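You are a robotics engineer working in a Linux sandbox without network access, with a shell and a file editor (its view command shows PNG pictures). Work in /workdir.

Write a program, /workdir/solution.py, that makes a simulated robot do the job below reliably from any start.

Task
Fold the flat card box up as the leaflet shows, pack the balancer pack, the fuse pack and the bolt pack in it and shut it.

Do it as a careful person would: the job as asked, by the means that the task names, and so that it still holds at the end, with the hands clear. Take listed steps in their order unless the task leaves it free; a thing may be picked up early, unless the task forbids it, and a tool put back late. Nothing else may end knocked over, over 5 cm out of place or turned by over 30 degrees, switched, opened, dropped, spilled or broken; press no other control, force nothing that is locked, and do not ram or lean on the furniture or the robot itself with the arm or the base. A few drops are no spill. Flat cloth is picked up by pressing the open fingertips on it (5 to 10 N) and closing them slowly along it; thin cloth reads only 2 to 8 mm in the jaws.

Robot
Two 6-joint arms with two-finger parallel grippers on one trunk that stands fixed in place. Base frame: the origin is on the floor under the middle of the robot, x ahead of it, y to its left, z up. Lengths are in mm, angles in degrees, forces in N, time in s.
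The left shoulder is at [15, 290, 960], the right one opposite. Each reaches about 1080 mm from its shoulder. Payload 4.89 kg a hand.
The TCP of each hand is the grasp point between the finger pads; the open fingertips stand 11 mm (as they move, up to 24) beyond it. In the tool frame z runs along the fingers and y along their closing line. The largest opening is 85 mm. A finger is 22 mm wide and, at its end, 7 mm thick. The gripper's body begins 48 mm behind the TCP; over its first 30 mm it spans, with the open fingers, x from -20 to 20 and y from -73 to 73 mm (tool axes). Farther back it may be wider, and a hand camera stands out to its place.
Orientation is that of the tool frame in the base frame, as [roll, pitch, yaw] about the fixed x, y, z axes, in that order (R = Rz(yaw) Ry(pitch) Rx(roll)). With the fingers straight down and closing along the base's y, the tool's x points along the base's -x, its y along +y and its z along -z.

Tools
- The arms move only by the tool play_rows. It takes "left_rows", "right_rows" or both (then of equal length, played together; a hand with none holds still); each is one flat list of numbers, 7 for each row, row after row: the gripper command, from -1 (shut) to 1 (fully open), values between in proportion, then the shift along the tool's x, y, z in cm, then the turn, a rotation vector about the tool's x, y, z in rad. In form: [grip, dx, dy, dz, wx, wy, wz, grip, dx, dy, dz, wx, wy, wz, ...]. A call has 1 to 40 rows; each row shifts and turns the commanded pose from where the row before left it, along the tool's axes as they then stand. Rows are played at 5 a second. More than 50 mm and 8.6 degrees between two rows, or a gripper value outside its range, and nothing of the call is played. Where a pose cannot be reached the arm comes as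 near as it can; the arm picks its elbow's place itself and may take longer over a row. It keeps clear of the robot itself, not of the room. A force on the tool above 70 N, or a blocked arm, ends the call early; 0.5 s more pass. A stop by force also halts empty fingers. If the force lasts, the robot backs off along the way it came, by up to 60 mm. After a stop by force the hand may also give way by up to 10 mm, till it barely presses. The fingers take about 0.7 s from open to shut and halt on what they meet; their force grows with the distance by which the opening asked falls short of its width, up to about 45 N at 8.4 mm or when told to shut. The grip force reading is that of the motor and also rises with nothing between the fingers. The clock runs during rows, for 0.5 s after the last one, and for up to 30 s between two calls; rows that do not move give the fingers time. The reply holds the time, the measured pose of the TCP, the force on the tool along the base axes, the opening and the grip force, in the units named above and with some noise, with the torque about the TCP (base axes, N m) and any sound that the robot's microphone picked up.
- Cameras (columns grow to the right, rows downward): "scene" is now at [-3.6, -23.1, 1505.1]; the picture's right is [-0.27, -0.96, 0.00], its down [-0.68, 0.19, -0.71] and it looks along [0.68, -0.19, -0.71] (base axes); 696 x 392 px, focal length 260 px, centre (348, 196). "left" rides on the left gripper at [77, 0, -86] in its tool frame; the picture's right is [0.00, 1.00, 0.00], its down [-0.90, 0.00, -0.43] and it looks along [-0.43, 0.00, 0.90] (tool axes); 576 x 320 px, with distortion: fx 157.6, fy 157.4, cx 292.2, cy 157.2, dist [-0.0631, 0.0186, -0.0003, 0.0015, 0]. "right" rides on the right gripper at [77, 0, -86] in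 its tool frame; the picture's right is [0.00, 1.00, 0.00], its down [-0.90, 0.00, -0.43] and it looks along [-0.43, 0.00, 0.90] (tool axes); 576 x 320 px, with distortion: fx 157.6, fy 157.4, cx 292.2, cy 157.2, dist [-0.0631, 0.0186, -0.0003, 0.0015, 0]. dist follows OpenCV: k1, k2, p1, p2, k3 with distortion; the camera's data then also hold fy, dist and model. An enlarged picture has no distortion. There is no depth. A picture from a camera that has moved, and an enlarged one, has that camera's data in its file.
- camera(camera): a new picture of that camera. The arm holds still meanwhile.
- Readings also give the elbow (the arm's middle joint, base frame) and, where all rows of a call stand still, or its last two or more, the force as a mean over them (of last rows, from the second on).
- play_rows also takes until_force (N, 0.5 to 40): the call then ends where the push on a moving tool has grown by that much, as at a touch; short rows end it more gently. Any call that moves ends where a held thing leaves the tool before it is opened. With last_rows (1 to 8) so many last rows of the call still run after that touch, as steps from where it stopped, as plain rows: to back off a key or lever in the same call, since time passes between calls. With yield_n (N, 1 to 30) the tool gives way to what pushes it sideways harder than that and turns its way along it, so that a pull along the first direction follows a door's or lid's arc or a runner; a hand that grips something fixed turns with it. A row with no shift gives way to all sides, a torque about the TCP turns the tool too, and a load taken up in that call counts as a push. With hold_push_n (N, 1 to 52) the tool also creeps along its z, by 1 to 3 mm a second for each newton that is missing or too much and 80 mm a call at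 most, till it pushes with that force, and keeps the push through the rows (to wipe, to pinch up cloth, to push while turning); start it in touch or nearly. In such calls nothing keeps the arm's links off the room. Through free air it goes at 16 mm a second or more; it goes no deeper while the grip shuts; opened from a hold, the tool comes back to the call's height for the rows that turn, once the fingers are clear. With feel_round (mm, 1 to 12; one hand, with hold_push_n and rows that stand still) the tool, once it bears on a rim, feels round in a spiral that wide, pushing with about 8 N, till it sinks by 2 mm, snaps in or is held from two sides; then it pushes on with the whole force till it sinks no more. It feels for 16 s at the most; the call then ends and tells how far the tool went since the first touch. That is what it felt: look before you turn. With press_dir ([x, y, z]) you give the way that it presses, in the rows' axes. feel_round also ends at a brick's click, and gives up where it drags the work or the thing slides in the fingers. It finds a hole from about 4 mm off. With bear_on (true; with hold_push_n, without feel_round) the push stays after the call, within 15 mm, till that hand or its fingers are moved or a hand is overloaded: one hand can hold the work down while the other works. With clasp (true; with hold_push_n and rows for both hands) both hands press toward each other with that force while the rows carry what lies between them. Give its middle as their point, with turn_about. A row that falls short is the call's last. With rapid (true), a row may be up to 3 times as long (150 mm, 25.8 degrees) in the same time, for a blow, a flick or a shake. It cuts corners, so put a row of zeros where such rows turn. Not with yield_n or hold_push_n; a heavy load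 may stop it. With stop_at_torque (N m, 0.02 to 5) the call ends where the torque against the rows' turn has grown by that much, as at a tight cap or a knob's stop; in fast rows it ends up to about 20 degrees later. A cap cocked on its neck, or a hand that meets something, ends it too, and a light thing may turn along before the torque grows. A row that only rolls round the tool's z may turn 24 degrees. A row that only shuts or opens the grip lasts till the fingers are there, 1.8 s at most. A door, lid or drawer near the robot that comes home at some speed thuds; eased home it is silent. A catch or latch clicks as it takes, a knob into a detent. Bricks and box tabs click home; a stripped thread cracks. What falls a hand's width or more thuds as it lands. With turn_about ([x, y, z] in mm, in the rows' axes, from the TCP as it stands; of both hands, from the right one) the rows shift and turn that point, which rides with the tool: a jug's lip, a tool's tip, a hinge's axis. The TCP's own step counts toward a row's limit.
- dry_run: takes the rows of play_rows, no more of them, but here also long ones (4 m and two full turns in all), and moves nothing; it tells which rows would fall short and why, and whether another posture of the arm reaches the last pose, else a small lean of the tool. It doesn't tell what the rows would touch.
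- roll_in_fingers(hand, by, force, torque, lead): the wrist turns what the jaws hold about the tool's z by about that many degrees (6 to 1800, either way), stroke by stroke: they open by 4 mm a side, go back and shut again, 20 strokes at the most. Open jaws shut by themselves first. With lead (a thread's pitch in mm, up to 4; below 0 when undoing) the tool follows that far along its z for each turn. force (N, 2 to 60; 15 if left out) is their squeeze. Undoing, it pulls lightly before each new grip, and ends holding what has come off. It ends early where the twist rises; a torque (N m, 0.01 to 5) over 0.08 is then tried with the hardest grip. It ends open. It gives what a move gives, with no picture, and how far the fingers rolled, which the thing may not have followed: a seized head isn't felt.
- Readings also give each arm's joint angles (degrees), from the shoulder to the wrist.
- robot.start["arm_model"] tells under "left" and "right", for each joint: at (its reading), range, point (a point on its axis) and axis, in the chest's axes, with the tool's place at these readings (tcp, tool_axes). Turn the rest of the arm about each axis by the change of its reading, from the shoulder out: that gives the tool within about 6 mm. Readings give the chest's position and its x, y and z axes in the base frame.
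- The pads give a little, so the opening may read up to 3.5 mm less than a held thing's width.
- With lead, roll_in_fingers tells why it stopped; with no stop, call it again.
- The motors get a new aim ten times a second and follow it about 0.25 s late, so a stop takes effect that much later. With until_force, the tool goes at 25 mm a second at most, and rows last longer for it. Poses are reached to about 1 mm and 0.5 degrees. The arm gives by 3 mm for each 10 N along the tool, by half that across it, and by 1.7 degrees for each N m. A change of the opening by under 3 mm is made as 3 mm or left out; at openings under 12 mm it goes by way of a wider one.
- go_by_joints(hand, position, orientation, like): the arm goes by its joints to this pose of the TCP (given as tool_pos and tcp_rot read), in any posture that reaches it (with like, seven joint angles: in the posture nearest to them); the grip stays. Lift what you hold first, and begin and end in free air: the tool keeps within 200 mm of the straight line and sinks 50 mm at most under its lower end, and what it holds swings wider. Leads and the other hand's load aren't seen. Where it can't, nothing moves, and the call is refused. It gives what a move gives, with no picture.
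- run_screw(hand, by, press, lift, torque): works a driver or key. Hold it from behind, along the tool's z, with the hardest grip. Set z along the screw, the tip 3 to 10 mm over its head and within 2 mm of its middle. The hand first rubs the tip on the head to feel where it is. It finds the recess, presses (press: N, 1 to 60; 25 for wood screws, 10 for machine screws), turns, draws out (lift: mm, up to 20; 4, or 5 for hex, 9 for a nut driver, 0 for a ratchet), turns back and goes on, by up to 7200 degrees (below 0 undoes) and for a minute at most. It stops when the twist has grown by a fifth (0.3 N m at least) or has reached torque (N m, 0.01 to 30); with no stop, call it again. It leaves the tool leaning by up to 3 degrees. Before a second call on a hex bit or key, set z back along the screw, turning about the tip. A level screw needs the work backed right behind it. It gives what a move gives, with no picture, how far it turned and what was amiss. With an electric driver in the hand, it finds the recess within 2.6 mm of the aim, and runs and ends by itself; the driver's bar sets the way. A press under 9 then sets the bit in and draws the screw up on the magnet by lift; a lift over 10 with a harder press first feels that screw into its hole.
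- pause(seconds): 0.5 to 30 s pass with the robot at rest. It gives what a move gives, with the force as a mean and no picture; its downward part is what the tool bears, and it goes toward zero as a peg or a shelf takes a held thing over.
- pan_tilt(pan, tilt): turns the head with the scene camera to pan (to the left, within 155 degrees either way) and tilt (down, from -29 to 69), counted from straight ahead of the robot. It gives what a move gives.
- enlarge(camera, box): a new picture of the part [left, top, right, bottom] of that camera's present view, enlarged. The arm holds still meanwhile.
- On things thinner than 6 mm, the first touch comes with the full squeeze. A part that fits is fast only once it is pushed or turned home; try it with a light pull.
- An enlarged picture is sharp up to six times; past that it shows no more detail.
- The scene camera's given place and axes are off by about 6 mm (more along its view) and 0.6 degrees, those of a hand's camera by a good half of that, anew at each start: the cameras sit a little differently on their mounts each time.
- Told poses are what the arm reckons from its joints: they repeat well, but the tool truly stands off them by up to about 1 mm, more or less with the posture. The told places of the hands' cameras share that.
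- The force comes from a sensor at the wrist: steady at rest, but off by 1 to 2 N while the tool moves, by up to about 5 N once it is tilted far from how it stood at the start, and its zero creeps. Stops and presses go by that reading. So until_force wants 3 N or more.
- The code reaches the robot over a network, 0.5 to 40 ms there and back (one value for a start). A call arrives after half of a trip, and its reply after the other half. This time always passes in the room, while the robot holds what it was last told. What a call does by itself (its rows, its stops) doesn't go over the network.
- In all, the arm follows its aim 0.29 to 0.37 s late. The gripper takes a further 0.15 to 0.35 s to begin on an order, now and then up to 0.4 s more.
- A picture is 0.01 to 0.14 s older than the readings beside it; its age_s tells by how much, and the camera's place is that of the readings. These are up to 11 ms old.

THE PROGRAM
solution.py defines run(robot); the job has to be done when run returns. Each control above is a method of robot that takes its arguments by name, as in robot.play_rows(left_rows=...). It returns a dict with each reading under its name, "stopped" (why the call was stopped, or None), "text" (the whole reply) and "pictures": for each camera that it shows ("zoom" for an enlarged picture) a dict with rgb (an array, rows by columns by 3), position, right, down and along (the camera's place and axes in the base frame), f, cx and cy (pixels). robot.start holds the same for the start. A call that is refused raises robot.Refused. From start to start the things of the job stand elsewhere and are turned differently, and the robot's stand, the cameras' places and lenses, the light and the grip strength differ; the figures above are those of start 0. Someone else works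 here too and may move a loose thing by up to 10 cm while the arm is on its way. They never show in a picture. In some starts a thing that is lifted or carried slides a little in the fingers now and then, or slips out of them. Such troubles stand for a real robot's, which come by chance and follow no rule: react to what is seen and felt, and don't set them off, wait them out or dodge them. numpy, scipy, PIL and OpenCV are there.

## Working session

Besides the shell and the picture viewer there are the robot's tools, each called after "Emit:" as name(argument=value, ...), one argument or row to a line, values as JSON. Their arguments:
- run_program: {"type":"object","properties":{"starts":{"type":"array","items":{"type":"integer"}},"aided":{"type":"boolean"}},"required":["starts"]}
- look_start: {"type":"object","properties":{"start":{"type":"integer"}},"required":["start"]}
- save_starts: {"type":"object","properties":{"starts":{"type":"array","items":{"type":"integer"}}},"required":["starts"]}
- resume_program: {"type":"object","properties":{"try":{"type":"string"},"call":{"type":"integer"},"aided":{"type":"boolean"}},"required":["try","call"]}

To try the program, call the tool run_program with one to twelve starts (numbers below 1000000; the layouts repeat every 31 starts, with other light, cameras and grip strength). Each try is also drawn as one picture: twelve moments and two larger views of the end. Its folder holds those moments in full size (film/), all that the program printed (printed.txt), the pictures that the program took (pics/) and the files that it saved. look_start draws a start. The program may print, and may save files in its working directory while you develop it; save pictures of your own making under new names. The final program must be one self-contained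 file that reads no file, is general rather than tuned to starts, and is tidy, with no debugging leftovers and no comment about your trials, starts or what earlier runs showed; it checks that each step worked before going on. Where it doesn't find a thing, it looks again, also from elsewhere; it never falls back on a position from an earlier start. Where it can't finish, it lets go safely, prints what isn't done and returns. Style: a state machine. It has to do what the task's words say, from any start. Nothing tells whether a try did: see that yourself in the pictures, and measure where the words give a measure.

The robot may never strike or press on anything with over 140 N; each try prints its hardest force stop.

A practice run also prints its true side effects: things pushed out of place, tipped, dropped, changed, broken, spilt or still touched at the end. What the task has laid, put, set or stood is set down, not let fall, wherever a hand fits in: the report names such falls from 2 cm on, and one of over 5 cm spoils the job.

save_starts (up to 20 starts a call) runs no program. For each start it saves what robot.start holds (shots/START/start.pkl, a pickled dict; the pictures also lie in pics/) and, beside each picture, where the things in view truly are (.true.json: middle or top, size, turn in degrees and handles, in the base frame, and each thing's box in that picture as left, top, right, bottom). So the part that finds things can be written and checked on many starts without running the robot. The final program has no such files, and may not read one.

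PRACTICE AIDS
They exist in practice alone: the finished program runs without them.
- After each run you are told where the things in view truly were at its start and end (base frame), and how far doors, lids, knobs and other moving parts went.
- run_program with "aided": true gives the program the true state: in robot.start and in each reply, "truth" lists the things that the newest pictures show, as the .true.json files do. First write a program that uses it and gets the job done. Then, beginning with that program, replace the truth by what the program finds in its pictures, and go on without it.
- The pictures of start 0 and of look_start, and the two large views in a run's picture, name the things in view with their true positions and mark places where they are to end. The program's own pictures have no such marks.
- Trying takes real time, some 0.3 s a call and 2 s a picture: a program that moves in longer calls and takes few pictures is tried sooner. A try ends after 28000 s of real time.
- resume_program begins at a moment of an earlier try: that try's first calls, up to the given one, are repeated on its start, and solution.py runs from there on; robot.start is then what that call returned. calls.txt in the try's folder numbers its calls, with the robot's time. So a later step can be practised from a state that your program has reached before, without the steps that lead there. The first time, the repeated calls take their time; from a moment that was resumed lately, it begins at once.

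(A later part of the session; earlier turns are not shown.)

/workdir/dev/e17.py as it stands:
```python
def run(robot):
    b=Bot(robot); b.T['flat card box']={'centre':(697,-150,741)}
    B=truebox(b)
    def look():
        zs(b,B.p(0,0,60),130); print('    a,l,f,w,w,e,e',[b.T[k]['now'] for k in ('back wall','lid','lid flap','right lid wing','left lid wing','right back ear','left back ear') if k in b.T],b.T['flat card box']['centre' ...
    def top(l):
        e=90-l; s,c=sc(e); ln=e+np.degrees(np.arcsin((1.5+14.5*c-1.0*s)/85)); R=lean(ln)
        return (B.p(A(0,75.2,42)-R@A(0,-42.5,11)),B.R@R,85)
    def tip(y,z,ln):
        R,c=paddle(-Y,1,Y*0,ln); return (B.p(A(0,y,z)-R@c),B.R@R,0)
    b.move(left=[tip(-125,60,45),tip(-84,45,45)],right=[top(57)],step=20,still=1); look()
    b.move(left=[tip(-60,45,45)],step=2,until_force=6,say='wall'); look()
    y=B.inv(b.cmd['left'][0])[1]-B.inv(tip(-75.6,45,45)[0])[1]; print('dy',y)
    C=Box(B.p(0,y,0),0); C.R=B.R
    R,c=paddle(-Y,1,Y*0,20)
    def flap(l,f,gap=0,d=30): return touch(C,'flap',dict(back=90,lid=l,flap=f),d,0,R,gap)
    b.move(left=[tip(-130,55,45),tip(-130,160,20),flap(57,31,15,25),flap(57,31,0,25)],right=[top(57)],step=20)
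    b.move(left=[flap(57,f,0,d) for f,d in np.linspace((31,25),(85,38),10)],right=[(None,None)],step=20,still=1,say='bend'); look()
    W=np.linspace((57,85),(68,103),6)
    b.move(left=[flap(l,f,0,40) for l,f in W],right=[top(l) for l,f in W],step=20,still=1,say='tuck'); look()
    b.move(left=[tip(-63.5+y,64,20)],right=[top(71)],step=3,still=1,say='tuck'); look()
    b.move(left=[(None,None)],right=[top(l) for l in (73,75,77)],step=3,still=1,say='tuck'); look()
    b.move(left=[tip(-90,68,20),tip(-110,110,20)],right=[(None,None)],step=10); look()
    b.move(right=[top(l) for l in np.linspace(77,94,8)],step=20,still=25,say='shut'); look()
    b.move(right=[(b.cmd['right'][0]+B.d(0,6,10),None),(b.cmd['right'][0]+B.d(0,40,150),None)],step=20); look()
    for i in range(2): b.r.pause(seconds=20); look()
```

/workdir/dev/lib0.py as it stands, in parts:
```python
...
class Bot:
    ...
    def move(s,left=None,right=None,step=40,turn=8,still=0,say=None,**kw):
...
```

Emit:
resume_program(
  try="031_start9",
  call=201,
  aided=true,
)

```text
start 9: the program ran to its end; ended at 456 s after 25 calls; force stops 0; side effects: spares box flap is still touched; picture: runs/033_start9/film.png
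truly, at the start (base frame, mm): flat card box middle [741.0, -273.0, 741.0], turned -177.0 degrees; balancer pack middle [1004.0, 16.0, 749.0], turned 147.0 degrees; flat card box inside top [741.0, -275.0, 743.0], turned -177.0 degrees; fuse pack middle [975.0, -87.0, 748.0], turned -7.0 degrees; bolt pack middle [786.0, 66.0, 748.0], turned -43.0 degrees; flat card box right lid wing middle [646.0, -481.0, 741.0], turned to 0.0 degrees (shut 90.0, open 0.0); flat card box right back ear middle [628.0, -380.0, 741.0], turned to 0.0 degrees (shut 90.0, open 0.0); flat card box lid middle [753.0, -471.0, 741.0], turned to -0.0 degrees (shut 90.0, open 0.0); flat card box back wall middle [747.0, -375.0, 741.0], turned to -0.0 degrees (shut 90.0, open 0.0); flat card box lid flap middle [759.0, -563.0, 741.0], turned to 0.0 degrees (shut 90.0, open 0.0); flat card box right side middle [622.0, -280.0, 741.0], turned to -0.0 degrees (shut 90.0, open 0.0); flat card box left lid wing middle [861.0, -468.0, 741.0], turned to 0.0 degrees (shut 90.0, open 0.0); flat card box left back ear middle [866.0, -366.0, 741.0], turned to 0.0 degrees (shut 90.0, open 0.0); flat card box left side middle [860.0, -266.0, 741.0], turned to -0.0 degrees (shut 90.0, open 0.0); flat card box right front ear middle [616.0, -181.0, 741.0], turned to -0.0 degrees (shut 90.0, open 0.0); flat card box front wall middle [735.0, -172.0, 741.0], turned to -0.0 degrees (shut 90.0, open 0.0)
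truly, at the end (base frame, mm): flat card box middle [668.0, -106.0, 741.0], turned 180.0 degrees; balancer pack middle [1004.0, 16.0, 749.0], turned 147.0 degrees; flat card box inside top [668.0, -108.0, 743.0], turned 180.0 degrees; fuse pack middle [975.0, -87.0, 748.0], turned -7.0 degrees; bolt pack middle [786.0, 66.0, 748.0], turned -43.0 degrees; flat card box lid flap middle [668.0, -138.0, 932.0], turned to 14.6 degrees (shut 90.0, open 0.0); flat card box wall top middle [668.0, -35.0, 796.0], turned to 93.4 degrees (shut 90.0, open 0.0); flat card box lid middle [668.0, -180.0, 851.0], turned to 55.7 degrees (shut 90.0, open 0.0); flat card box front wall middle [668.0, -32.0, 769.0], turned to 89.5 degrees (shut 90.0, open 0.0); flat card box inner wall middle [668.0, -39.0, 769.0], turned to 85.8 degrees (shut 90.0, open 0.0); flat card box right front ear middle [606.0, -35.0, 769.0], turned to 89.6 degrees (shut 90.0, open 0.0); flat card box right lid wing middle [582.0, -160.0, 846.0], turned to 91.9 degrees (shut 90.0, open 0.0); flat card box left lid wing middle [755.0, -160.0, 846.0], turned to 90.4 degrees (shut 90.0, open 0.0); flat card box back wall middle [668.0, -194.0, 765.0], turned to 58.4 degrees (shut 90.0, open 0.0); flat card box right side middle [576.0, -106.0, 769.0], turned to 89.8 degrees (shut 90.0, open 0.0); flat card box left side middle [760.0, -106.0, 769.0], turned to 89.8 degrees (shut 90.0, open 0.0)
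truly, parts that move: flat card box right lid wing turns from 90 (shut) to 0 (open) degrees: 0 at the start, 0 to 92.1 on the way, 91.9 at the end; flat card box right back ear turns from 90 (shut) to 0 (open) degrees: 0 at the start, 0 to 96.7 on the way, 89.6 at the end; flat card box lid turns from 90 (shut) to 0 (open) degrees: -0 at the start, -0 to 89.9 on the way, 55.7 at the end; flat card box back wall turns from 90 (shut) to 0 (open) degrees: -0 at the start, -0 to 90.6 on the way, 58.4 at the end; flat card box lid flap turns from 90 (shut) to 0 (open) degrees: 0 at the start, -1.8 to 48 on the way, 14.6 at the end; flat card box right side turns from 90 (shut) to 0 (open) degrees: -0 at the start, -0 to 89.8 on the way, 89.8 at the end; flat card box left lid wing turns from 90 (shut) to 0 (open) degrees: 0 at the start, 0 to 90.4 on the way, 90.4 at the end; flat card box left back ear turns from 90 (shut) to 0 (open) degrees: 0 at the start, 0 to 96.5 on the way, 89.9 at the end
   bw=91 fw=90 iw=86 lbe=96 llw=90 l=57 lf=31 rbe=97 rfe=90 rlw=92 rs=90 wt=94 [668.0, -106.0, 741.0] 180.0 0
    a,l,f,w,w,e,e [90.6, 54.9, 31.2, 92.1, 90.4, 96.7, 95.5] [668.0, -103.0, 741.0] 0
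wall left t 389.9 p [667.5  -9.6 795. ] err [0. 0. 0.] F [-0.1 -1.6 -0.5] w 0.0
    a,l,f,w,w,e,e [90.6, 56.6, 31.2, 92.1, 90.4, 96.7, 96.5] [668.0, -109.0, 742.0] 0
dy 3.948737341529153
bend left t 396.4 p [668.4 -31.2 869.5] err [ 0.4 -0.1  0.7] F [-0.2  0.6  2.1] w 0.0
bend right t 396.4 p [ 667.9 -159.1  818.3] err [-0.1 -2.2 -0.3] F [ 1.4 -4.1 -0.9] w 85.2
    a,l,f,w,w,e,e [89.7, 66.1, 48.0, 92.1, 90.4, 96.7, 95.6] [668.0, -109.0, 741.0] 0
tuck left t 398.6 p [667.7 -31.3 832.6] err [-0.3 -0.5 -0.4] F [-0.6 -1.2  0.8] w 0.0
tuck right t 398.6 p [ 668.4 -151.7  814.2] err [ 0.4 -0.8  0.4] F [ 0.8 -2.4 -0.4] w 85.2
    a,l,f,w,w,e,e [89.7, 84.4, 41.4, 92.1, 90.4, 93.9, 93.8] [668.0, -108.0, 742.0] 0
tuck left t 400.3 p [668.7 -27.8 824.7] err [0.7 0.1 1.9] F [-0.9 -2.4  4.6] w 0.0
tuck right t 400.3 p [ 668.1 -150.3  812.5] err [ 0.1 -0.9  0.2] F [ 1.  -1.5  0. ] w 85.2
    a,l,f,w,w,e,e [90.5, 86.5, 27.7, 92.1, 90.4, 93.9, 93.8] [668.0, -108.0, 741.0] 0
tuck left t 401.9 p [668.7 -27.7 824.5] err [0.7 0.2 1.7] F [-0.9 -2.6  4.8] w 0.0
tuck right t 401.9 p [ 667.6 -147.6  808.7] err [-0.4 -1.  -0.3] F [ 0.9 -1.2  0. ] w 85.2
    a,l,f,w,w,e,e [90.6, 86.5, 27.2, 92.1, 90.4, 93.9, 93.8] [668.0, -108.0, 741.0] 0
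    a,l,f,w,w,e,e [89.1, 77.8, 35.7, 92.1, 90.4, 93.9, 93.8] [668.0, -107.0, 741.0] 0
shut right t 411.8 p [ 668.8 -141.5  802.7] err [ 0.8 -1.2  4.7] F [-3.2 -0.9 12. ] w 86.4
    a,l,f,w,w,e,e [89.1, 89.9, -1.8, 92.1, 90.4, 93.9, 93.8] [669.0, -106.0, 741.0] 0
    a,l,f,w,w,e,e [58.6, 55.7, 13.9, 91.9, 90.4, 89.6, 89.9] [668.0, -106.0, 741.0] 0
    a,l,f,w,w,e,e [58.5, 55.7, 14.5, 91.9, 90.4, 89.6, 89.9] [668.0, -106.0, 741.0] 0
    a,l,f,w,w,e,e [58.4, 55.7, 14.6, 91.9, 90.4, 89.6, 89.9] [668.0, -106.0, 741.0] 0
```

```bash
cd /workdir && sed -n '202,216p' runs/032_start9/calls.txt; python3 - <<'EOF'
s=open('/workdir/dev/e17.py').read()
a=s.index("    b.move(left=[tip(-125,60,45)"); z=s.index("    b.move(left=[(None,None)],right=[top(l) for l in (73")
s=s[:a]+'''    b.move(left=[tip(-125,85,5)],right=[top(66)],step=20,still=1); look()
    b.move(left=[tip(-100,80,5),tip(-85,68,5),tip(-76,62,5)],right=[top(66)],step=4,still=1,say='bend'); look()
    b.move(left=[tip(-60,61,5)],right=[top(66)],step=3,still=1,say='tuck'); look()
'''+s[z:]
s=s.replace("tip(-90,68,20),tip(-110,110,20)","tip(-90,64,5),tip(-130,110,20)")
open('/workdir/dev/e17.py','w').write(s)
EOF
cat dev/lib0.py dev/lib1.py dev/lib2.py dev/e17.py > solution.py
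```

```text
202 383.5 s camera
203 383.6 s enlarge
204 386.3 s play_rows
205 389.2 s play_rows
206 389.2 s enlarge
207 391.2 s play_rows
208 391.2 s enlarge
209 393.1 s play_rows
210 393.2 s enlarge
211 395.1 s play_rows
212 395.1 s enlarge
213 397.4 s play_rows
214 397.5 s enlarge
215 404.8 s play_rows
216 404.8 s enlarge
```

Emit:
resume_program(
  try="032_start9",
  call=214,
  aided=true,
)

```text
start 9: the program ran to its end; ended at 463 s after 20 calls; force stops 0; side effects: none; picture: runs/034_start9/film.png
truly, at the start (base frame, mm): flat card box middle [741.0, -273.0, 741.0], turned -177.0 degrees; balancer pack middle [1004.0, 16.0, 749.0], turned 147.0 degrees; flat card box inside top [741.0, -275.0, 743.0], turned -177.0 degrees; fuse pack middle [975.0, -87.0, 748.0], turned -7.0 degrees; bolt pack middle [786.0, 66.0, 748.0], turned -43.0 degrees; flat card box right lid wing middle [646.0, -481.0, 741.0], turned to 0.0 degrees (shut 90.0, open 0.0); flat card box right back ear middle [628.0, -380.0, 741.0], turned to 0.0 degrees (shut 90.0, open 0.0); flat card box lid middle [753.0, -471.0, 741.0], turned to -0.0 degrees (shut 90.0, open 0.0); flat card box back wall middle [747.0, -375.0, 741.0], turned to -0.0 degrees (shut 90.0, open 0.0); flat card box lid flap middle [759.0, -563.0, 741.0], turned to 0.0 degrees (shut 90.0, open 0.0); flat card box right side middle [622.0, -280.0, 741.0], turned to -0.0 degrees (shut 90.0, open 0.0); flat card box left lid wing middle [861.0, -468.0, 741.0], turned to 0.0 degrees (shut 90.0, open 0.0); flat card box left back ear middle [866.0, -366.0, 741.0], turned to 0.0 degrees (shut 90.0, open 0.0); flat card box left side middle [860.0, -266.0, 741.0], turned to -0.0 degrees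 (shut 90.0, open 0.0); flat card box right front ear middle [616.0, -181.0, 741.0], turned to -0.0 degrees (shut 90.0, open 0.0); flat card box front wall middle [735.0, -172.0, 741.0], turned to -0.0 degrees (shut 90.0, open 0.0)
truly, at the end (base frame, mm): flat card box middle [669.0, -100.0, 741.0], turned -180.0 degrees; balancer pack middle [1004.0, 16.0, 749.0], turned 147.0 degrees; fuse pack middle [975.0, -87.0, 748.0], turned -7.0 degrees; bolt pack middle [786.0, 66.0, 748.0], turned -43.0 degrees; flat card box wall top middle [668.0, -29.0, 796.0], turned to 93.5 degrees (shut 90.0, open 0.0); flat card box front wall middle [668.0, -26.0, 769.0], turned to 89.5 degrees (shut 90.0, open 0.0); flat card box inner wall middle [668.0, -33.0, 769.0], turned to 85.7 degrees (shut 90.0, open 0.0); flat card box lid flap middle [669.0, -38.0, 767.0], turned to 84.9 degrees (shut 90.0, open 0.0); flat card box right front ear middle [606.0, -30.0, 769.0], turned to 89.6 degrees (shut 90.0, open 0.0); flat card box lid middle [669.0, -107.0, 793.0], turned to 94.9 degrees (shut 90.0, open 0.0); flat card box back wall middle [669.0, -175.0, 769.0], turned to 87.9 degrees (shut 90.0, open 0.0); flat card box right back ear middle [607.0, -172.0, 769.0], turned to 89.5 degrees (shut 90.0, open 0.0); flat card box left back ear middle [732.0, -171.0, 769.0], turned to 89.5 degrees (shut 90.0, open 0.0); flat card box left lid wing middle [756.0, -105.0, 772.0], turned to 90.0 degrees (shut 90.0, open 0.0); flat card box left side middle [760.0, -100.0, 769.0], turned to 89.8 degrees (shut 90.0, open 0.0); flat card box right lid wing middle [582.0, -106.0, 772.0], turned to 91.4 degrees (shut 90.0, open 0.0)
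truly, parts that move: flat card box right lid wing turns from 90 (shut) to 0 (open) degrees: 0 at the start, 0 to 92.1 on the way, 91.4 at the end; flat card box right back ear turns from 90 (shut) to 0 (open) degrees: 0 at the start, 0 to 96.7 on the way, 89.5 at the end; flat card box lid turns from 90 (shut) to 0 (open) degrees: -0 at the start, -0 to 94.9 on the way, 94.9 at the end; flat card box back wall turns from 90 (shut) to 0 (open) degrees: -0 at the start, -0 to 90.6 on the way, 87.9 at the end; flat card box lid flap turns from 90 (shut) to 0 (open) degrees: 0 at the start, 0 to 102.1 on the way, 84.9 at the end; flat card box right side turns from 90 (shut) to 0 (open) degrees: -0 at the start, -0 to 89.8 on the way, 89.8 at the end; flat card box left lid wing turns from 90 (shut) to 0 (open) degrees: 0 at the start, 0 to 90.4 on the way, 90 at the end; flat card box left back ear turns from 90 (shut) to 0 (open) degrees: 0 at the start, 0 to 95.5 on the way, 89.5 at the end
   bw=91 fw=90 iw=86 lbe=96 llw=90 ls=90 l=74 lf=46 rbe=97 rfe=90 rlw=92 rs=90 wt=94 [669.0, -111.0, 741.0] -180.0 0
    a,l,f,w,w,e,e [88.2, 66.9, 46.1, 92.1, 90.4, 96.6, 95.5] [669.0, -106.0, 741.0] 0
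bend left t 405.0 p [669.  -21.3 823.8] err [ 0.   0.7 -1.1] F [1.  4.1 0.6] w 0.0
bend right t 405.0 p [ 669.4 -157.9  815.6] err [ 0.4 -0.9  0.9] F [ 0.4 -4.4  4.9] w 86.7
    a,l,f,w,w,e,e [85.0, 68.9, 75.6, 92.1, 90.4, 89.8, 89.9] [669.0, -109.0, 741.0] 0
tuck left t 407.2 p [668.6 -37.4 822.1] err [-0.4  0.6 -1.8] F [0.9 3.2 0.4] w 0.0
tuck right t 407.2 p [ 669.5 -158.   815.8] err [ 0.5 -1.   1.1] F [ 0.3 -4.5  4.7] w 86.4
    a,l,f,w,w,e,e [84.9, 68.8, 99.3, 92.0, 90.4, 89.7, 89.9] [669.0, -109.0, 741.0] 0
tuck left t 408.9 p [668.4 -37.7 822.5] err [-0.6  0.3 -1.4] F [0.2 2.3 0.4] w 0.0
tuck right t 408.9 p [ 669.3 -152.7  808.7] err [ 0.3 -1.1 -0.3] F [ 1.3 -3.5  3.8] w 86.4
    a,l,f,w,w,e,e [86.5, 78.9, 102.1, 91.9, 90.3, 89.7, 89.9] [669.0, -109.0, 741.0] 0
    a,l,f,w,w,e,e [86.6, 79.8, 94.0, 91.9, 90.3, 89.7, 89.8] [669.0, -103.0, 741.0] 0
shut right t 419.2 p [ 669.3 -145.1  799. ] err [0.3 0.2 1. ] F [-1.5 -1.   4.4] w 85.5
    a,l,f,w,w,e,e [87.9, 94.9, 84.9, 91.4, 90.0, 89.5, 89.5] [669.0, -100.0, 741.0] 0
    a,l,f,w,w,e,e [87.9, 94.9, 84.9, 91.4, 90.0, 89.5, 89.5] [669.0, -100.0, 741.0] 0
    a,l,f,w,w,e,e [87.9, 94.9, 84.9, 91.4, 90.0, 89.5, 89.5] [669.0, -100.0, 741.0] 0
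    a,l,f,w,w,e,e [87.9, 94.9, 84.9, 91.4, 90.0, 89.5, 89.5] [669.0, -100.0, 741.0] 0
```

```bash
cd /workdir && ls -la && ls dev
```

```text
total 60
drwxr-xr-x  8 agent agent  4096 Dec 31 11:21 .
drwxr-xr-x 22 root  root   4096 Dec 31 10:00 ..
drwxr-xr-x  2 agent agent  4096 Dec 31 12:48 dev
-rw-r--r--  1 agent agent   819 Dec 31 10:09 mont.py
-rw-r--r--  1 agent agent  1505 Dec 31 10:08 ortho.py
drwxr-xr-x  2 agent agent  4096 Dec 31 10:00 pics
-rwxr-xr-x  1 agent agent   137 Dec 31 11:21 pr.sh
drwxr-xr-x 35 agent agent  4096 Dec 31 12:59 runs
drwxr-xr-x 22 agent agent  4096 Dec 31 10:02 shots
-rw-r--r--  1 agent agent 11825 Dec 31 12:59 solution.py
drwxr-xr-x  3 agent agent  4096 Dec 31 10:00 start0
drwxr-xr-x  2 agent agent  4096 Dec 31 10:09 v
e1.py
e10.py
e11.py
e12.py
e13.py
e14.py
e15.py
e16.py
e17.py
e2.py
e3.py
e4.py
e5.py
e6.py
e7.py
e8.py
e9.py
lib0.py
lib1.py
lib2.py
```

```bash
cd /workdir && cat dev/lib0.py dev/lib1.py dev/lib2.py
```

```text
import numpy as np, cv2
from scipy.spatial.transform import Rotation as Rot
np.set_printoptions(precision=1,suppress=True,linewidth=200)
A=lambda *a: np.array(a,float)
def unit(v): v=np.asarray(v,float); return v/np.linalg.norm(v)
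def frame(z,x):
    z=unit(z); x=np.asarray(x,float); x=unit(x-z*(x@z)); return np.c_[x,np.cross(z,x),z]
def framey(z,y):
    z=unit(z); y=np.asarray(y,float); y=unit(y-z*(y@z)); return np.c_[np.cross(y,z),y,z]
def rz(a): return Rot.from_euler('z',a,degrees=True).as_matrix()
def rot(ax,a): return Rot.from_rotvec(unit(ax)*np.radians(a)).as_matrix()
class Bot:
    def __init__(s,robot):
        s.r=robot; s.last=robot.start; s.cmd={}; s.T={}
        for h in ('left','right'): s.sync(h); 
        s.g={h:min(85,max(0,s.last[h+'_gripper_width'])) for h in ('left','right')}
        for h in s.g:
            if s.g[h]<4: s.g[h]=0
        s.note(robot.start)
    def note(s,r):
        for t in r.get('truth') or []: s.T[t['name'].replace('flat card box ','')]=t
    def meas(s,h): return A(*s.last[h+'_tool_pos']),Rot.from_euler('xyz',s.last[h+'_tcp_rot'],degrees=True).as_matrix()
    def sync(s,h): s.cmd[h]=s.meas(h)
    def F(s,h): return A(*s.last[h+'_ft_force'])
    def interp(s,h,way,step,turn):
        p,R=s.cmd[h]; out=[]
        for w in way:
            q=p if w[0] is None else np.asarray(w[0],float); Q=R if w[1] is None else w[1]
            rv=Rot.from_matrix(R.T@Q).as_rotvec()
            n=max(1,int(np.ceil(max(np.linalg.norm(q-p)/step,np.degrees(np.linalg.norm(rv))/turn))))
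            if len(w)>2: s.g[h]=w[2]
            for i in range(1,n+1): out.append((p+(q-p)*i/n,R@Rot.from_rotvec(rv*i/n).as_matrix(),s.g[h]))
            p,R=q,Q
        return out
    def move(s,left=None,right=None,step=40,turn=8,still=0,say=None,**kw):
        P={h:s.interp(h,w,step,turn) for h,w in (('left',left),('right',right)) if w}
        n=max(map(len,P.values()))+still
        for h in P: P[h]+=[P[h][-1]]*(n-len(P[h]))
        for i in range(0,n,40):
            a={}
            for h in P:
                p,R=s.cmd[h]; rows=[]
                for q,Q,g in P[h][i:i+40]:
                    rows+=[g/42.5-1,*(R.T@(q-p)/10),*Rot.from_matrix(R.T@Q).as_rotvec()]; p,R=q,Q
                s.cmd[h]=p,R; a[h+'_rows']=[float(v) for v in rows]
            s.last=s.r.play_rows(**a,**kw); s.note(s.last)
            x=s.last['text'].split('head pan, tilt')[1].split('\n')[1:]
            x=[l for l in x if 'changed by as much' not in l]+[f'{k}: {v}' for k,v in s.last.items() if 'sound' in k or 'hear' in k]
            if x: print('   TXT',x)
            if s.last['stopped']:
                for h in P: s.sync(h)
                break
        if say is not None:
            for h in P: print(say,h,'t',s.last['time_s'],'p',s.meas(h)[0],'err',s.meas(h)[0]-s.cmd[h][0],'F',s.F(h),'w',s.last[h+'_gripper_width'])
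        return s.last
    def joints(s,h,p,R,like=None):
        kw={} if like is None else dict(like=list(map(float,like)))
        s.last=s.r.go_by_joints(hand=h,position=list(map(float,p)),orientation=list(map(float,Rot.from_matrix(R).as_euler('xyz',degrees=True))),**kw); s.sync(h)
    def angles(s):
        print('  ',' '.join(f"{''.join(w[0] for w in n.split())}={t['now']:.0f}" for n,t in sorted(s.T.items()) if 'now' in t and abs(t['now'])>1.5), s.T['flat card box']['centre'],s.T['flat card box']['yaw'],s.T['flat card box']['tilt'])
def project(pic,P):
    d=np.asarray(P,float)-pic['position']
    z=d@np.array(pic['along']); x=d@np.array(pic['right'])/z; y=d@np.array(pic['down'])/z
    if pic.get('dist') is not None:
        k1,k2,p1,p2,k3=pic['dist']; r=x*x+y*y; g=1+k1*r+k2*r*r+k3*r**3
        x,y=x*g+2*p1*x*y+p2*(r+2*x*x), y*g+p1*(r+2*y*y)+2*p2*x*y
    return np.stack([pic['cx']+pic['f']*x,pic['cy']+pic.get('fy',pic['f'])*y],-1)
class Box:
    def __init__(s,c,yaw): s.c=A(c[0],c[1],740); s.R=rz(yaw)
    def p(s,*v): return s.c+s.R@np.array(v,float).ravel()
    def d(s,*v): return s.R@np.array(v,float).ravel()
    def inv(s,p): return s.R.T@(p-s.c)
def zs(b,P,w=120):
    if not hasattr(b,'sc'): b.sc=b.r.start['pictures'].get('scene') or b.r.camera(camera='scene')['pictures']['scene']
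    u,v=project(b.sc,P); r=b.r.enlarge(camera='scene',box=[u-w/2,v-w*.28,u+w/2,v+w*.28]); b.note(r); return r
def truebox(b,w=200):
    zs(b,A(*b.T['flat card box']['centre']),w)
    t=b.T['flat card box']; c=A(*t['centre']); yaw=t['yaw']
    l=b.T.get('back wall')
    l=b.T.get('lid')
    if l and abs(l['now'])<2:
        d=A(*l['centre'])-c; y2=np.degrees(np.arctan2(d[1],d[0]))-90
        if abs((y2-yaw+180)%360-180)<1: yaw=y2
    b.angles()
    return Box(c,yaw)
def tipz(g): return -33.2+np.sqrt(57.5**2-(g/2-5.6)**2)
def lean(ay,ax=0,roll=0):
    # box frame: body leans toward +Y by ay, toward +X by ax; camera toward +X at roll 0
    return rot([0,1,0],ax)@rot([1,0,0],-ay)@rz(roll)@frame([0,0,-1],[1,0,0])
def corners(g): return np.array([[x,y*(g/2+6.5),tipz(g)] for x in (-11,11) for y in (-1,1)])
def low(R,g=0):
    c=corners(g); z=(c@R.T)[:,2]; return c[z<z.min()+.5].mean(0)
def hold(b,B,h,xy,R,g=0,push=12):
    R=B.R@R; o=R@low(R,g)
    b.move(**{h:[(B.p(*xy,100)-o,R,g),(B.p(*xy,12)-o,R)]})
    b.move(**{h:[(B.p(*xy,3-push)-o,R)]},step=4,still=2,say='hold')
def up(b,h,dz=100,d=(0,0,0)):
    p=b.cmd[h][0]; b.move(**{h:[(p+A(0,0,dz)+d,None)]},step=25)
def bear(b,B,h,xy,R,g=0,n=30,z=100):
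    R=B.R@R; o=R@low(R,g)
    b.move(**{h:[(B.p(*xy,z)-o,R,g),(B.p(*xy,12)-o,R),(B.p(*xy,5)-o,R),(B.p(*xy,2)-o,R)]})
    b.move(**{h:[(None,None)]*3},hold_push_n=n,bear_on=True,press_dir=[float(v) for v in R.T@A(0,0,-1)],say='bear')
    b.sync(h)
X,Y,Z=np.eye(3)
def sc(a): return np.sin(np.radians(a)),np.cos(np.radians(a))
def release(b,h,dz=100):
    p=b.meas(h)[0]; b.sync(h)
    b.move(**{h:[(p+A(0,0,25),None),(p+A(0,0,dz+17),None)]},step=25,still=3); b.sync(h)
def paddle(out,cam,side,under):
    """x-face toward the panel. cam=+1: camera outward. side: lean vector along the hinge (deg). returns R, contact point (tool frame)"""
    R=frame(-Z,out*cam)
    if np.linalg.norm(side): R=rot(np.cross(Z,side),np.linalg.norm(side))@R
    c=A(-11*cam,low(R)[1],24)
    return rot(np.cross(Z,out),under)@R,c
def pry(b,B,h,hinge,out,L,cam,side,amax=45,table=True):
    R,c=paddle(out,cam,side,0); R=B.R@R; o=R@c
    def at(u,w): return (B.p(hinge+out*u+Z*(1.5+w))-o,R,0)
    b.move(**{h:[at(L+10,100),at(L+10,8)]},still=1)
    b.move(**{h:[at(L+10,-8)]},step=2,until_force=3)
    z0=B.inv(b.cmd[h][0]+o)[2]
    o=o-A(0,0,z0-.5)
    u0=L-6
    b.move(**{h:[at(u0,-1.5)]},step=4,still=2,say='edge')
    def arc(a,r):
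        s,c=sc(a); return at(r*c+1.5*s,r*s-1.5*c)
    b.move(**{h:[arc(a,u0) for a in np.linspace(0,amax,int(np.radians(amax)*L/5)+2)]},say='pry')
    b.move(**{h:[arc(a,u0+2) for a in np.linspace(amax,amax*.55,4)]+[arc(amax*.5,L+14)]})
def fold(b,B,h,hinge,out,L,cam,side,under,a0,a1,lap=13,back=True,high=True,wait=0):
    R,c=paddle(out,cam,side,under); R=B.R@R; o=R@c
    def at(u,w): return (B.p(hinge+out*u+Z*(1.5+w))-o,R,0)
    su,cu=sc(under)
    def uw(a):
        s,c=sc(a)
        if a<90-under: return A(L*c+1.5*s-lap*su,L*s-1.5*c-lap*cu)
        return A((L-lap)*c+1.5*s,(L-lap)*s-1.5*c)
    w0=uw(a0)[1]
    b.move(**{h:([at(L+10,100)] if high else [])+[at(L+10,w0)]})
    n=int(np.radians(a1-a0)*L/7)+2
    b.move(**{h:[at(*uw(a)) for a in np.linspace(a0,a1,n)]},step=8,still=2,say='fold')
    zs(b,B.p(hinge),140); b.angles()
    while wait>0: b.r.pause(seconds=min(30,wait)); wait-=30
    if back: b.move(**{h:[at(*uw(a)) for a in np.linspace(a1,.565*a1-20,8)]+[at(L+10,uw(.565*a1-20)[1])]})
    zs(b,B.p(hinge),140); b.angles()
def ear(b,B,h,sx,sy,R,a1=142,r=42,z=16):
    H=A(91.4*sx,70.7*sy,z); pts=np.array([[x,y,zz] for x,y,zz in ((11,6.5,24),(7,12.5,17)) for x in (x,-x) for y in (y,-y)])-A(0,0,24)
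    Q,l=reach(h,B.p(H+A(50*sx,r*sy,70)),B.R@R); R=B.R.T@Q; print('lean',l)
    pts=pts@R.T
    def at(a,dz=0,gap=0):
        s,c=sc(a); e=A(-sx*s,sy*c,0); n=A(sx*c,sy*s,0)
        p=H+e*r+n*(1.5+gap-(pts@n).min())+Z*dz
        return (B.p(p-R[:,2]*24),B.R@R,0)
    b.move(**{h:[at(0,70,38),at(0,0,38)]})
    b.move(**{h:[at(a) for a in np.linspace(0,a1,20)]},step=9,still=2,say='ear')
    zs(b,B.p(H),140); b.angles()
    b.r.pause(seconds=4)
    b.move(**{h:[at(a) for a in np.linspace(a1,65,8)]+[at(65,70)]})
def ik(h,p,R):
    m=1 if h=='left' else -1
    W=p-242*R[:,2]-A(60,420*m,960)
    az=np.arctan2(W[1],W[0])+m*np.arcsin(134/np.hypot(W[0],W[1]))
    e=A(np.cos(az),np.sin(az),0); n=np.cross(Z,e)
    a5=unit(np.cross(R[:,2],n))
    w=W-100*a5; d=np.hypot(w@e,w[2])
    roll=np.degrees(np.arctan2(np.cross(-a5,R[:,0])@-R[:,2],-a5@R[:,0]))*m
    return d,roll,np.degrees(np.arccos(R[:,2]@n))
def reach(h,tip,R,lim=798):
    ax=np.cross(tip-A(60,420 if h=='left' else -420,960),Z)
    for a in range(60):
        Q=rot(ax,a)@R
        if ik(h,tip-24*Q[:,2],Q)[0]<lim: break
    return Q,a
PAN={'front':('floor',(0,-74.1),(0,-1),55,(-94,94)),'top':('front',(0,-129.1),(0,-1),7,(-90,90)),'inner':('top',(0,-136.1),(0,-1),54,(-87,87)),
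     'back':('floor',(0,74.2),(0,1),55,(-92,92)),'lid':('back',(0,129.2),(0,1),137.9,(-88.5,88.5)),'flap':('lid',(0,267.1),(0,1),46,(-76,76))}
for s,n in ((1,'near'),(-1,'far')):
    PAN[n+' side']=('floor',(91.4*s,0),(s,0),55,(-70.7,70.7))
    PAN[n+' wing']=('lid',(87*s,205),(s,0),46.5,(-45,45))
    for t,m in ((1,' back ear'),(-1,' front ear')): PAN[n+m]=(n+' side',(120*s,70.7*t),(0,t),60,(-25,25))
def place(name,ang):
    if name=='floor': return np.eye(3),np.zeros(3)
    par,h,o,L,w=PAN[name]; R,t=place(par,ang); h=A(*h,1.5); Q=rot(np.cross(A(*o,0),Z),ang.get(name,0))
    return R@Q,t+R@(h-Q@h)
def panel(name,ang):
    par,h,o,L,w=PAN[name]; R,t=place(name,ang); o=A(*o,0)
    return t+R@A(*h,1.5),R@np.c_[o,np.abs(np.cross(Z,o)),-Z],L,w
def fingers(g=0):
    t=tipz(g); k=g/2; P=[]
    for line in ([(11,k+6.5,t),(11,k+6.5,t-36)],[(11,k,t),(11,k,t-36)],[(7,k+12.5,t-7),(7,k+30,t-44),(6,62,-65)],[(19.5,k+8,t-44),(19.5,20,-90)]):
        for a,c in zip(line,line[1:]): P+=list(np.linspace(a,c,37))
    return np.concatenate([np.array(P)*(x,y,1) for x in (1,-1) for y in (1,-1)])
FING=fingers()
def touch(B,name,ang,u,v,R,gap=0,g=0,f=0):
    o,F,L,w=panel(name,ang); P=fingers(g) if g else FING
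    if f: P=P[P[:,1]*f>0]
    p=o+F@A(u,v,0)-R@A(0,f*g/2,tipz(g))
    q=(p+P@R.T-o)@F
    on=(q[:,0]<L)&(q[:,1]>w[0])&(q[:,1]<w[1])
    if not on.any(): on=P[:,2]>tipz(g)-1
    return (B.p(p+F[:,2]*(1.5+gap-q[on,2].min())),B.R@R,g)
```

```bash
cd /workdir && for i in 8 9 10 11 12 13; do echo "## e$i"; cat dev/e$i.py; done
```

```text
## e8
def run(robot):
    b=Bot(robot)
    B=truebox(b)
    R=lean(0)
    hold(b,B,'right',(0,20),R,85,5)
    G=Box((685,-200),180)
    p,Q=b.cmd['right']
    b.move(right=[(G.p(B.inv(p)),G.R@R)],step=20,still=2,say='drag')
    up(b,'right',20);up(b,'right',100,(-50,-150,0))
    B=truebox(b)
    bear(b,B,'left',(0,-35),lean(-35),0,40)
    fold(b,B,'right',A(91.4,35,0),X,55,1,Y*30,35,-5,152,wait=4)
    up(b,'right',60)
    pry(b,B,'right',A(-91.4,-10,0),-X,55,-1,Y*30,55)
    fold(b,B,'right',A(-91.4,35,0),-X,55,-1,Y*30,0,17,152,high=False,wait=4)
    up(b,'right',60); B=truebox(b)
    ear(b,B,'right',-1,1,lean(0))
    ear(b,B,'right',1,1,lean(0))
    b.move(right=[(B.p(0,200,150),None)]); B=truebox(b)
    release(b,'left')
    b.move(left=[(B.p(0,-150,130),B.R@lean(0))])
    bear(b,B,'right',(0,50),lean(38),0,30)
    ear(b,B,'left',-1,-1,lean(0))
    ear(b,B,'left',1,-1,lean(0))
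    b.move(left=[(B.p(0,-210,130),None)]); B=truebox(b)
## e9
def run(robot):
    b=Bot(robot); b.T['flat card box']={'centre':(697,-217,741)}
    B=truebox(b)
    ear(b,B,'left',-1,-1,lean(0),146)
    ear(b,B,'left',1,-1,lean(0),146)
    b.move(left=[(B.p(0,-210,130),None)]); B=truebox(b)
    pry(b,B,'left',A(0,-74.1,0),-Y,116,-1,Y*0,30)
    B=truebox(b)
## e10
def run(robot):
    b=Bot(robot); b.T['flat card box']={'centre':(697,-217,741)}
    B=truebox(b)
    h='left'; R=B.R@lean(0); o=R@A(0,0,24)+B.d(0,6.5,0)
    hinge=A(0,-132.5,0); out=-Y; L=57.5
    def at(u,w): return (B.p(hinge+out*u+Z*(1.5+w))-o,R,0)
    b.move(**{h:[at(L+10,100),at(L+10,8)]},still=1)
    b.move(**{h:[at(L+10,-8)]},step=2,until_force=3)
    z0=B.inv(b.cmd[h][0]+o)[2]; o=o-A(0,0,z0-.5)
    b.move(**{h:[at(L-6,-1.5)]},step=4,still=2,say='edge')
    def arc(a,r):
        s,c=sc(a); return at(r*c+1.5*s,r*s-1.5*c)
    for a in range(0,80,20):
        b.move(**{h:[arc(x,L-6) for x in np.linspace(a,a+20,5)]},say='pry')
        zs(b,B.p(hinge),120); b.angles()
    b.r.pause(seconds=2)
    b.move(**{h:[arc(a,L-3) for a in np.linspace(80,45,6)]+[arc(40,L+14)]},still=3)
    zs(b,B.p(hinge),120); b.angles()
    print(b.T['inner wall'],b.T['wall top'],b.T['front wall'])
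## e11
def run(robot):
    b=Bot(robot); b.T['flat card box']={'centre':(697,-217,741)}
    B=truebox(b)
    h='left'
    def look(): zs(b,B.p(0,-90,40),110); b.angles()
    def inner(y,z,l,g=0):
        R=B.R@lean(-l); s,c=sc(l)
        return (B.p(0,y-g/2*c,z-g/2*s)-R[:,2]*tipz(g),R,g)
    def outer(y,z,l,g):
        s,c=sc(l); return inner(y+g*c,z+g*s,l,g)
    def arc(a,l,r=77):
        s,c=sc(a); return inner(-74.1-r*c,1.5+r*s,l)
    b.move(left=[inner(-200,40,50),inner(-190,14,50),arc(10,50,88)],step=10,still=1,say='under')
    b.move(left=[arc(a,np.interp(a,[40,110],[50,25]),np.interp(a,[10,35],[88,77])) for a in np.linspace(10,110,20)],step=10,still=1,say='raise'); look()
    y,z=-74.1+77*sc(20)[0],1.5+77*sc(20)[1]
    b.move(left=[inner(y+g/8,z,20,g) for g in np.linspace(0,46,8)],still=2,say='open'); look()
    b.move(left=[inner(-35,66,20,46),inner(-33,55,20,46)],step=4,still=2,say='down0'); look()
    b.move(left=[inner(-32,36,15,46)],step=4,still=2,say='down'); look()
    b.move(left=[outer(-76,20,0,46)],step=4,turn=3,still=2,say='down2'); look()
    for g0,g1 in ((46,28),(28,16),(16,16),(16,10)):
        b.move(left=[outer(-76,np.interp(g,[16,46],[12,20]),0,g) for g in np.linspace(g0,g1,4)],still=3,say='close'); look(); print(b.last['left_gripper_force'])
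    b.move(left=[outer(-77,12,0,g) for g in np.linspace(14,30,4)],still=4,say='open'); look()
## e12
def run(robot):
    b=Bot(robot); b.T['flat card box']={'centre':(697,-217,741)}
    B=truebox(b)
    def look():
        zs(b,B.p(0,-70,30),70); print('    ',[b.T[k]['now'] for k in ('front wall','wall top','inner wall','right side')],b.last['left_gripper_width'],b.last['left_gripper_force'],b.F('left'))
    release(b,'right',70)
    R=B.R@lean(60); o=R@low(R)
    b.move(right=[(B.p(55,-20,90)-o,R),(B.p(55,-70,68)-o,R)],step=20,still=2,say='over'); look()
    for z in (56,50,47):
        b.move(right=[(B.p(55,-70,z)-o,R)],step=3,still=2,say='press'); look()
    for g in (7,4,0):
        b.move(left=[(None,None,g)],right=[(B.p(55,-70,47)-o,R)],still=6); look()
    for z in (44,38):
        b.move(right=[(B.p(55,-70,z)-o,R)],step=3,still=2,say='press'); look()
    b.move(right=[(B.p(55,-70,68)-o,R),(B.p(55,30,100)-o,R)],step=20,still=2,say='over'); look()
    b.move(left=[(None,None,30)],still=4,say='open'); look()
## e13
def run(robot):
    b=Bot(robot); b.T['flat card box']={'centre':(697,-217,741)}
    B=truebox(b)
    b.move(left=[(None,None,4)],still=4)
    b.move(left=[(b.cmd['left'][0]+A(0,110,0),None)],step=15,still=2)
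    b.move(left=[(None,None,30)],still=3)
    up(b,'left',100); b.move(right=[(B.p(0,150,130),B.R@lean(30))]); B=truebox(b)
    bear(b,B,'left',(0,170),lean(-35),0,40)
    fold(b,B,'right',A(87,228,0),X,46.5,1,Y*30,35,-5,160,wait=4)
    up(b,'right',60)
    pry(b,B,'right',A(-87,215,0),-X,46.5,-1,Y*30,60)
    fold(b,B,'right',A(-87,228,0),-X,46.5,-1,Y*30,0,20,160,high=False,wait=4)
    up(b,'right',60); b.move(right=[(B.p(0,323,100),B.R@lean(0))]); B=truebox(b)
    h='right'; hinge=A(0,267.1,0); out=Y; L=46
    def at(u,w,l=0):
        R=B.R@lean(l); return (B.p(hinge+out*u+Z*(1.5+w))-R@A(0,6.5,24)+Z*dz,R,0)
    dz=0
    b.move(**{h:[at(L+10,100),at(L+10,8)]},still=1)
    b.move(**{h:[at(L+10,-8)]},step=2,until_force=3)
    dz=B.inv(b.cmd[h][0])[2]-24-.5
    b.move(**{h:[at(L-7,-1.5)]},step=4,still=2,say='edge')
    def arc(a,r,l=0):
        s,c=sc(a); return at(r*c+1.5*s,r*s-1.5*c,l)
    b.move(**{h:[arc(x,L-7) for x in np.linspace(0,75,14)]},say='pry')
    b.move(**{h:[arc(a,L-3) for a in np.linspace(75,45,6)]+[arc(40,L+14)]},still=3)
    zs(b,B.p(hinge),120); b.angles()
    b.move(**{h:[arc(15,L+10,45),arc(20,34,45)]+[arc(a,34,45) for a in np.linspace(20,180,20)]},still=2,say='flap')
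    zs(b,B.p(hinge),120); b.angles()
    b.r.pause(seconds=4)
    b.move(**{h:[arc(a,34,45) for a in np.linspace(180,80,8)]+[arc(70,70,45)]},still=2)
    zs(b,B.p(hinge),160); b.angles()
```

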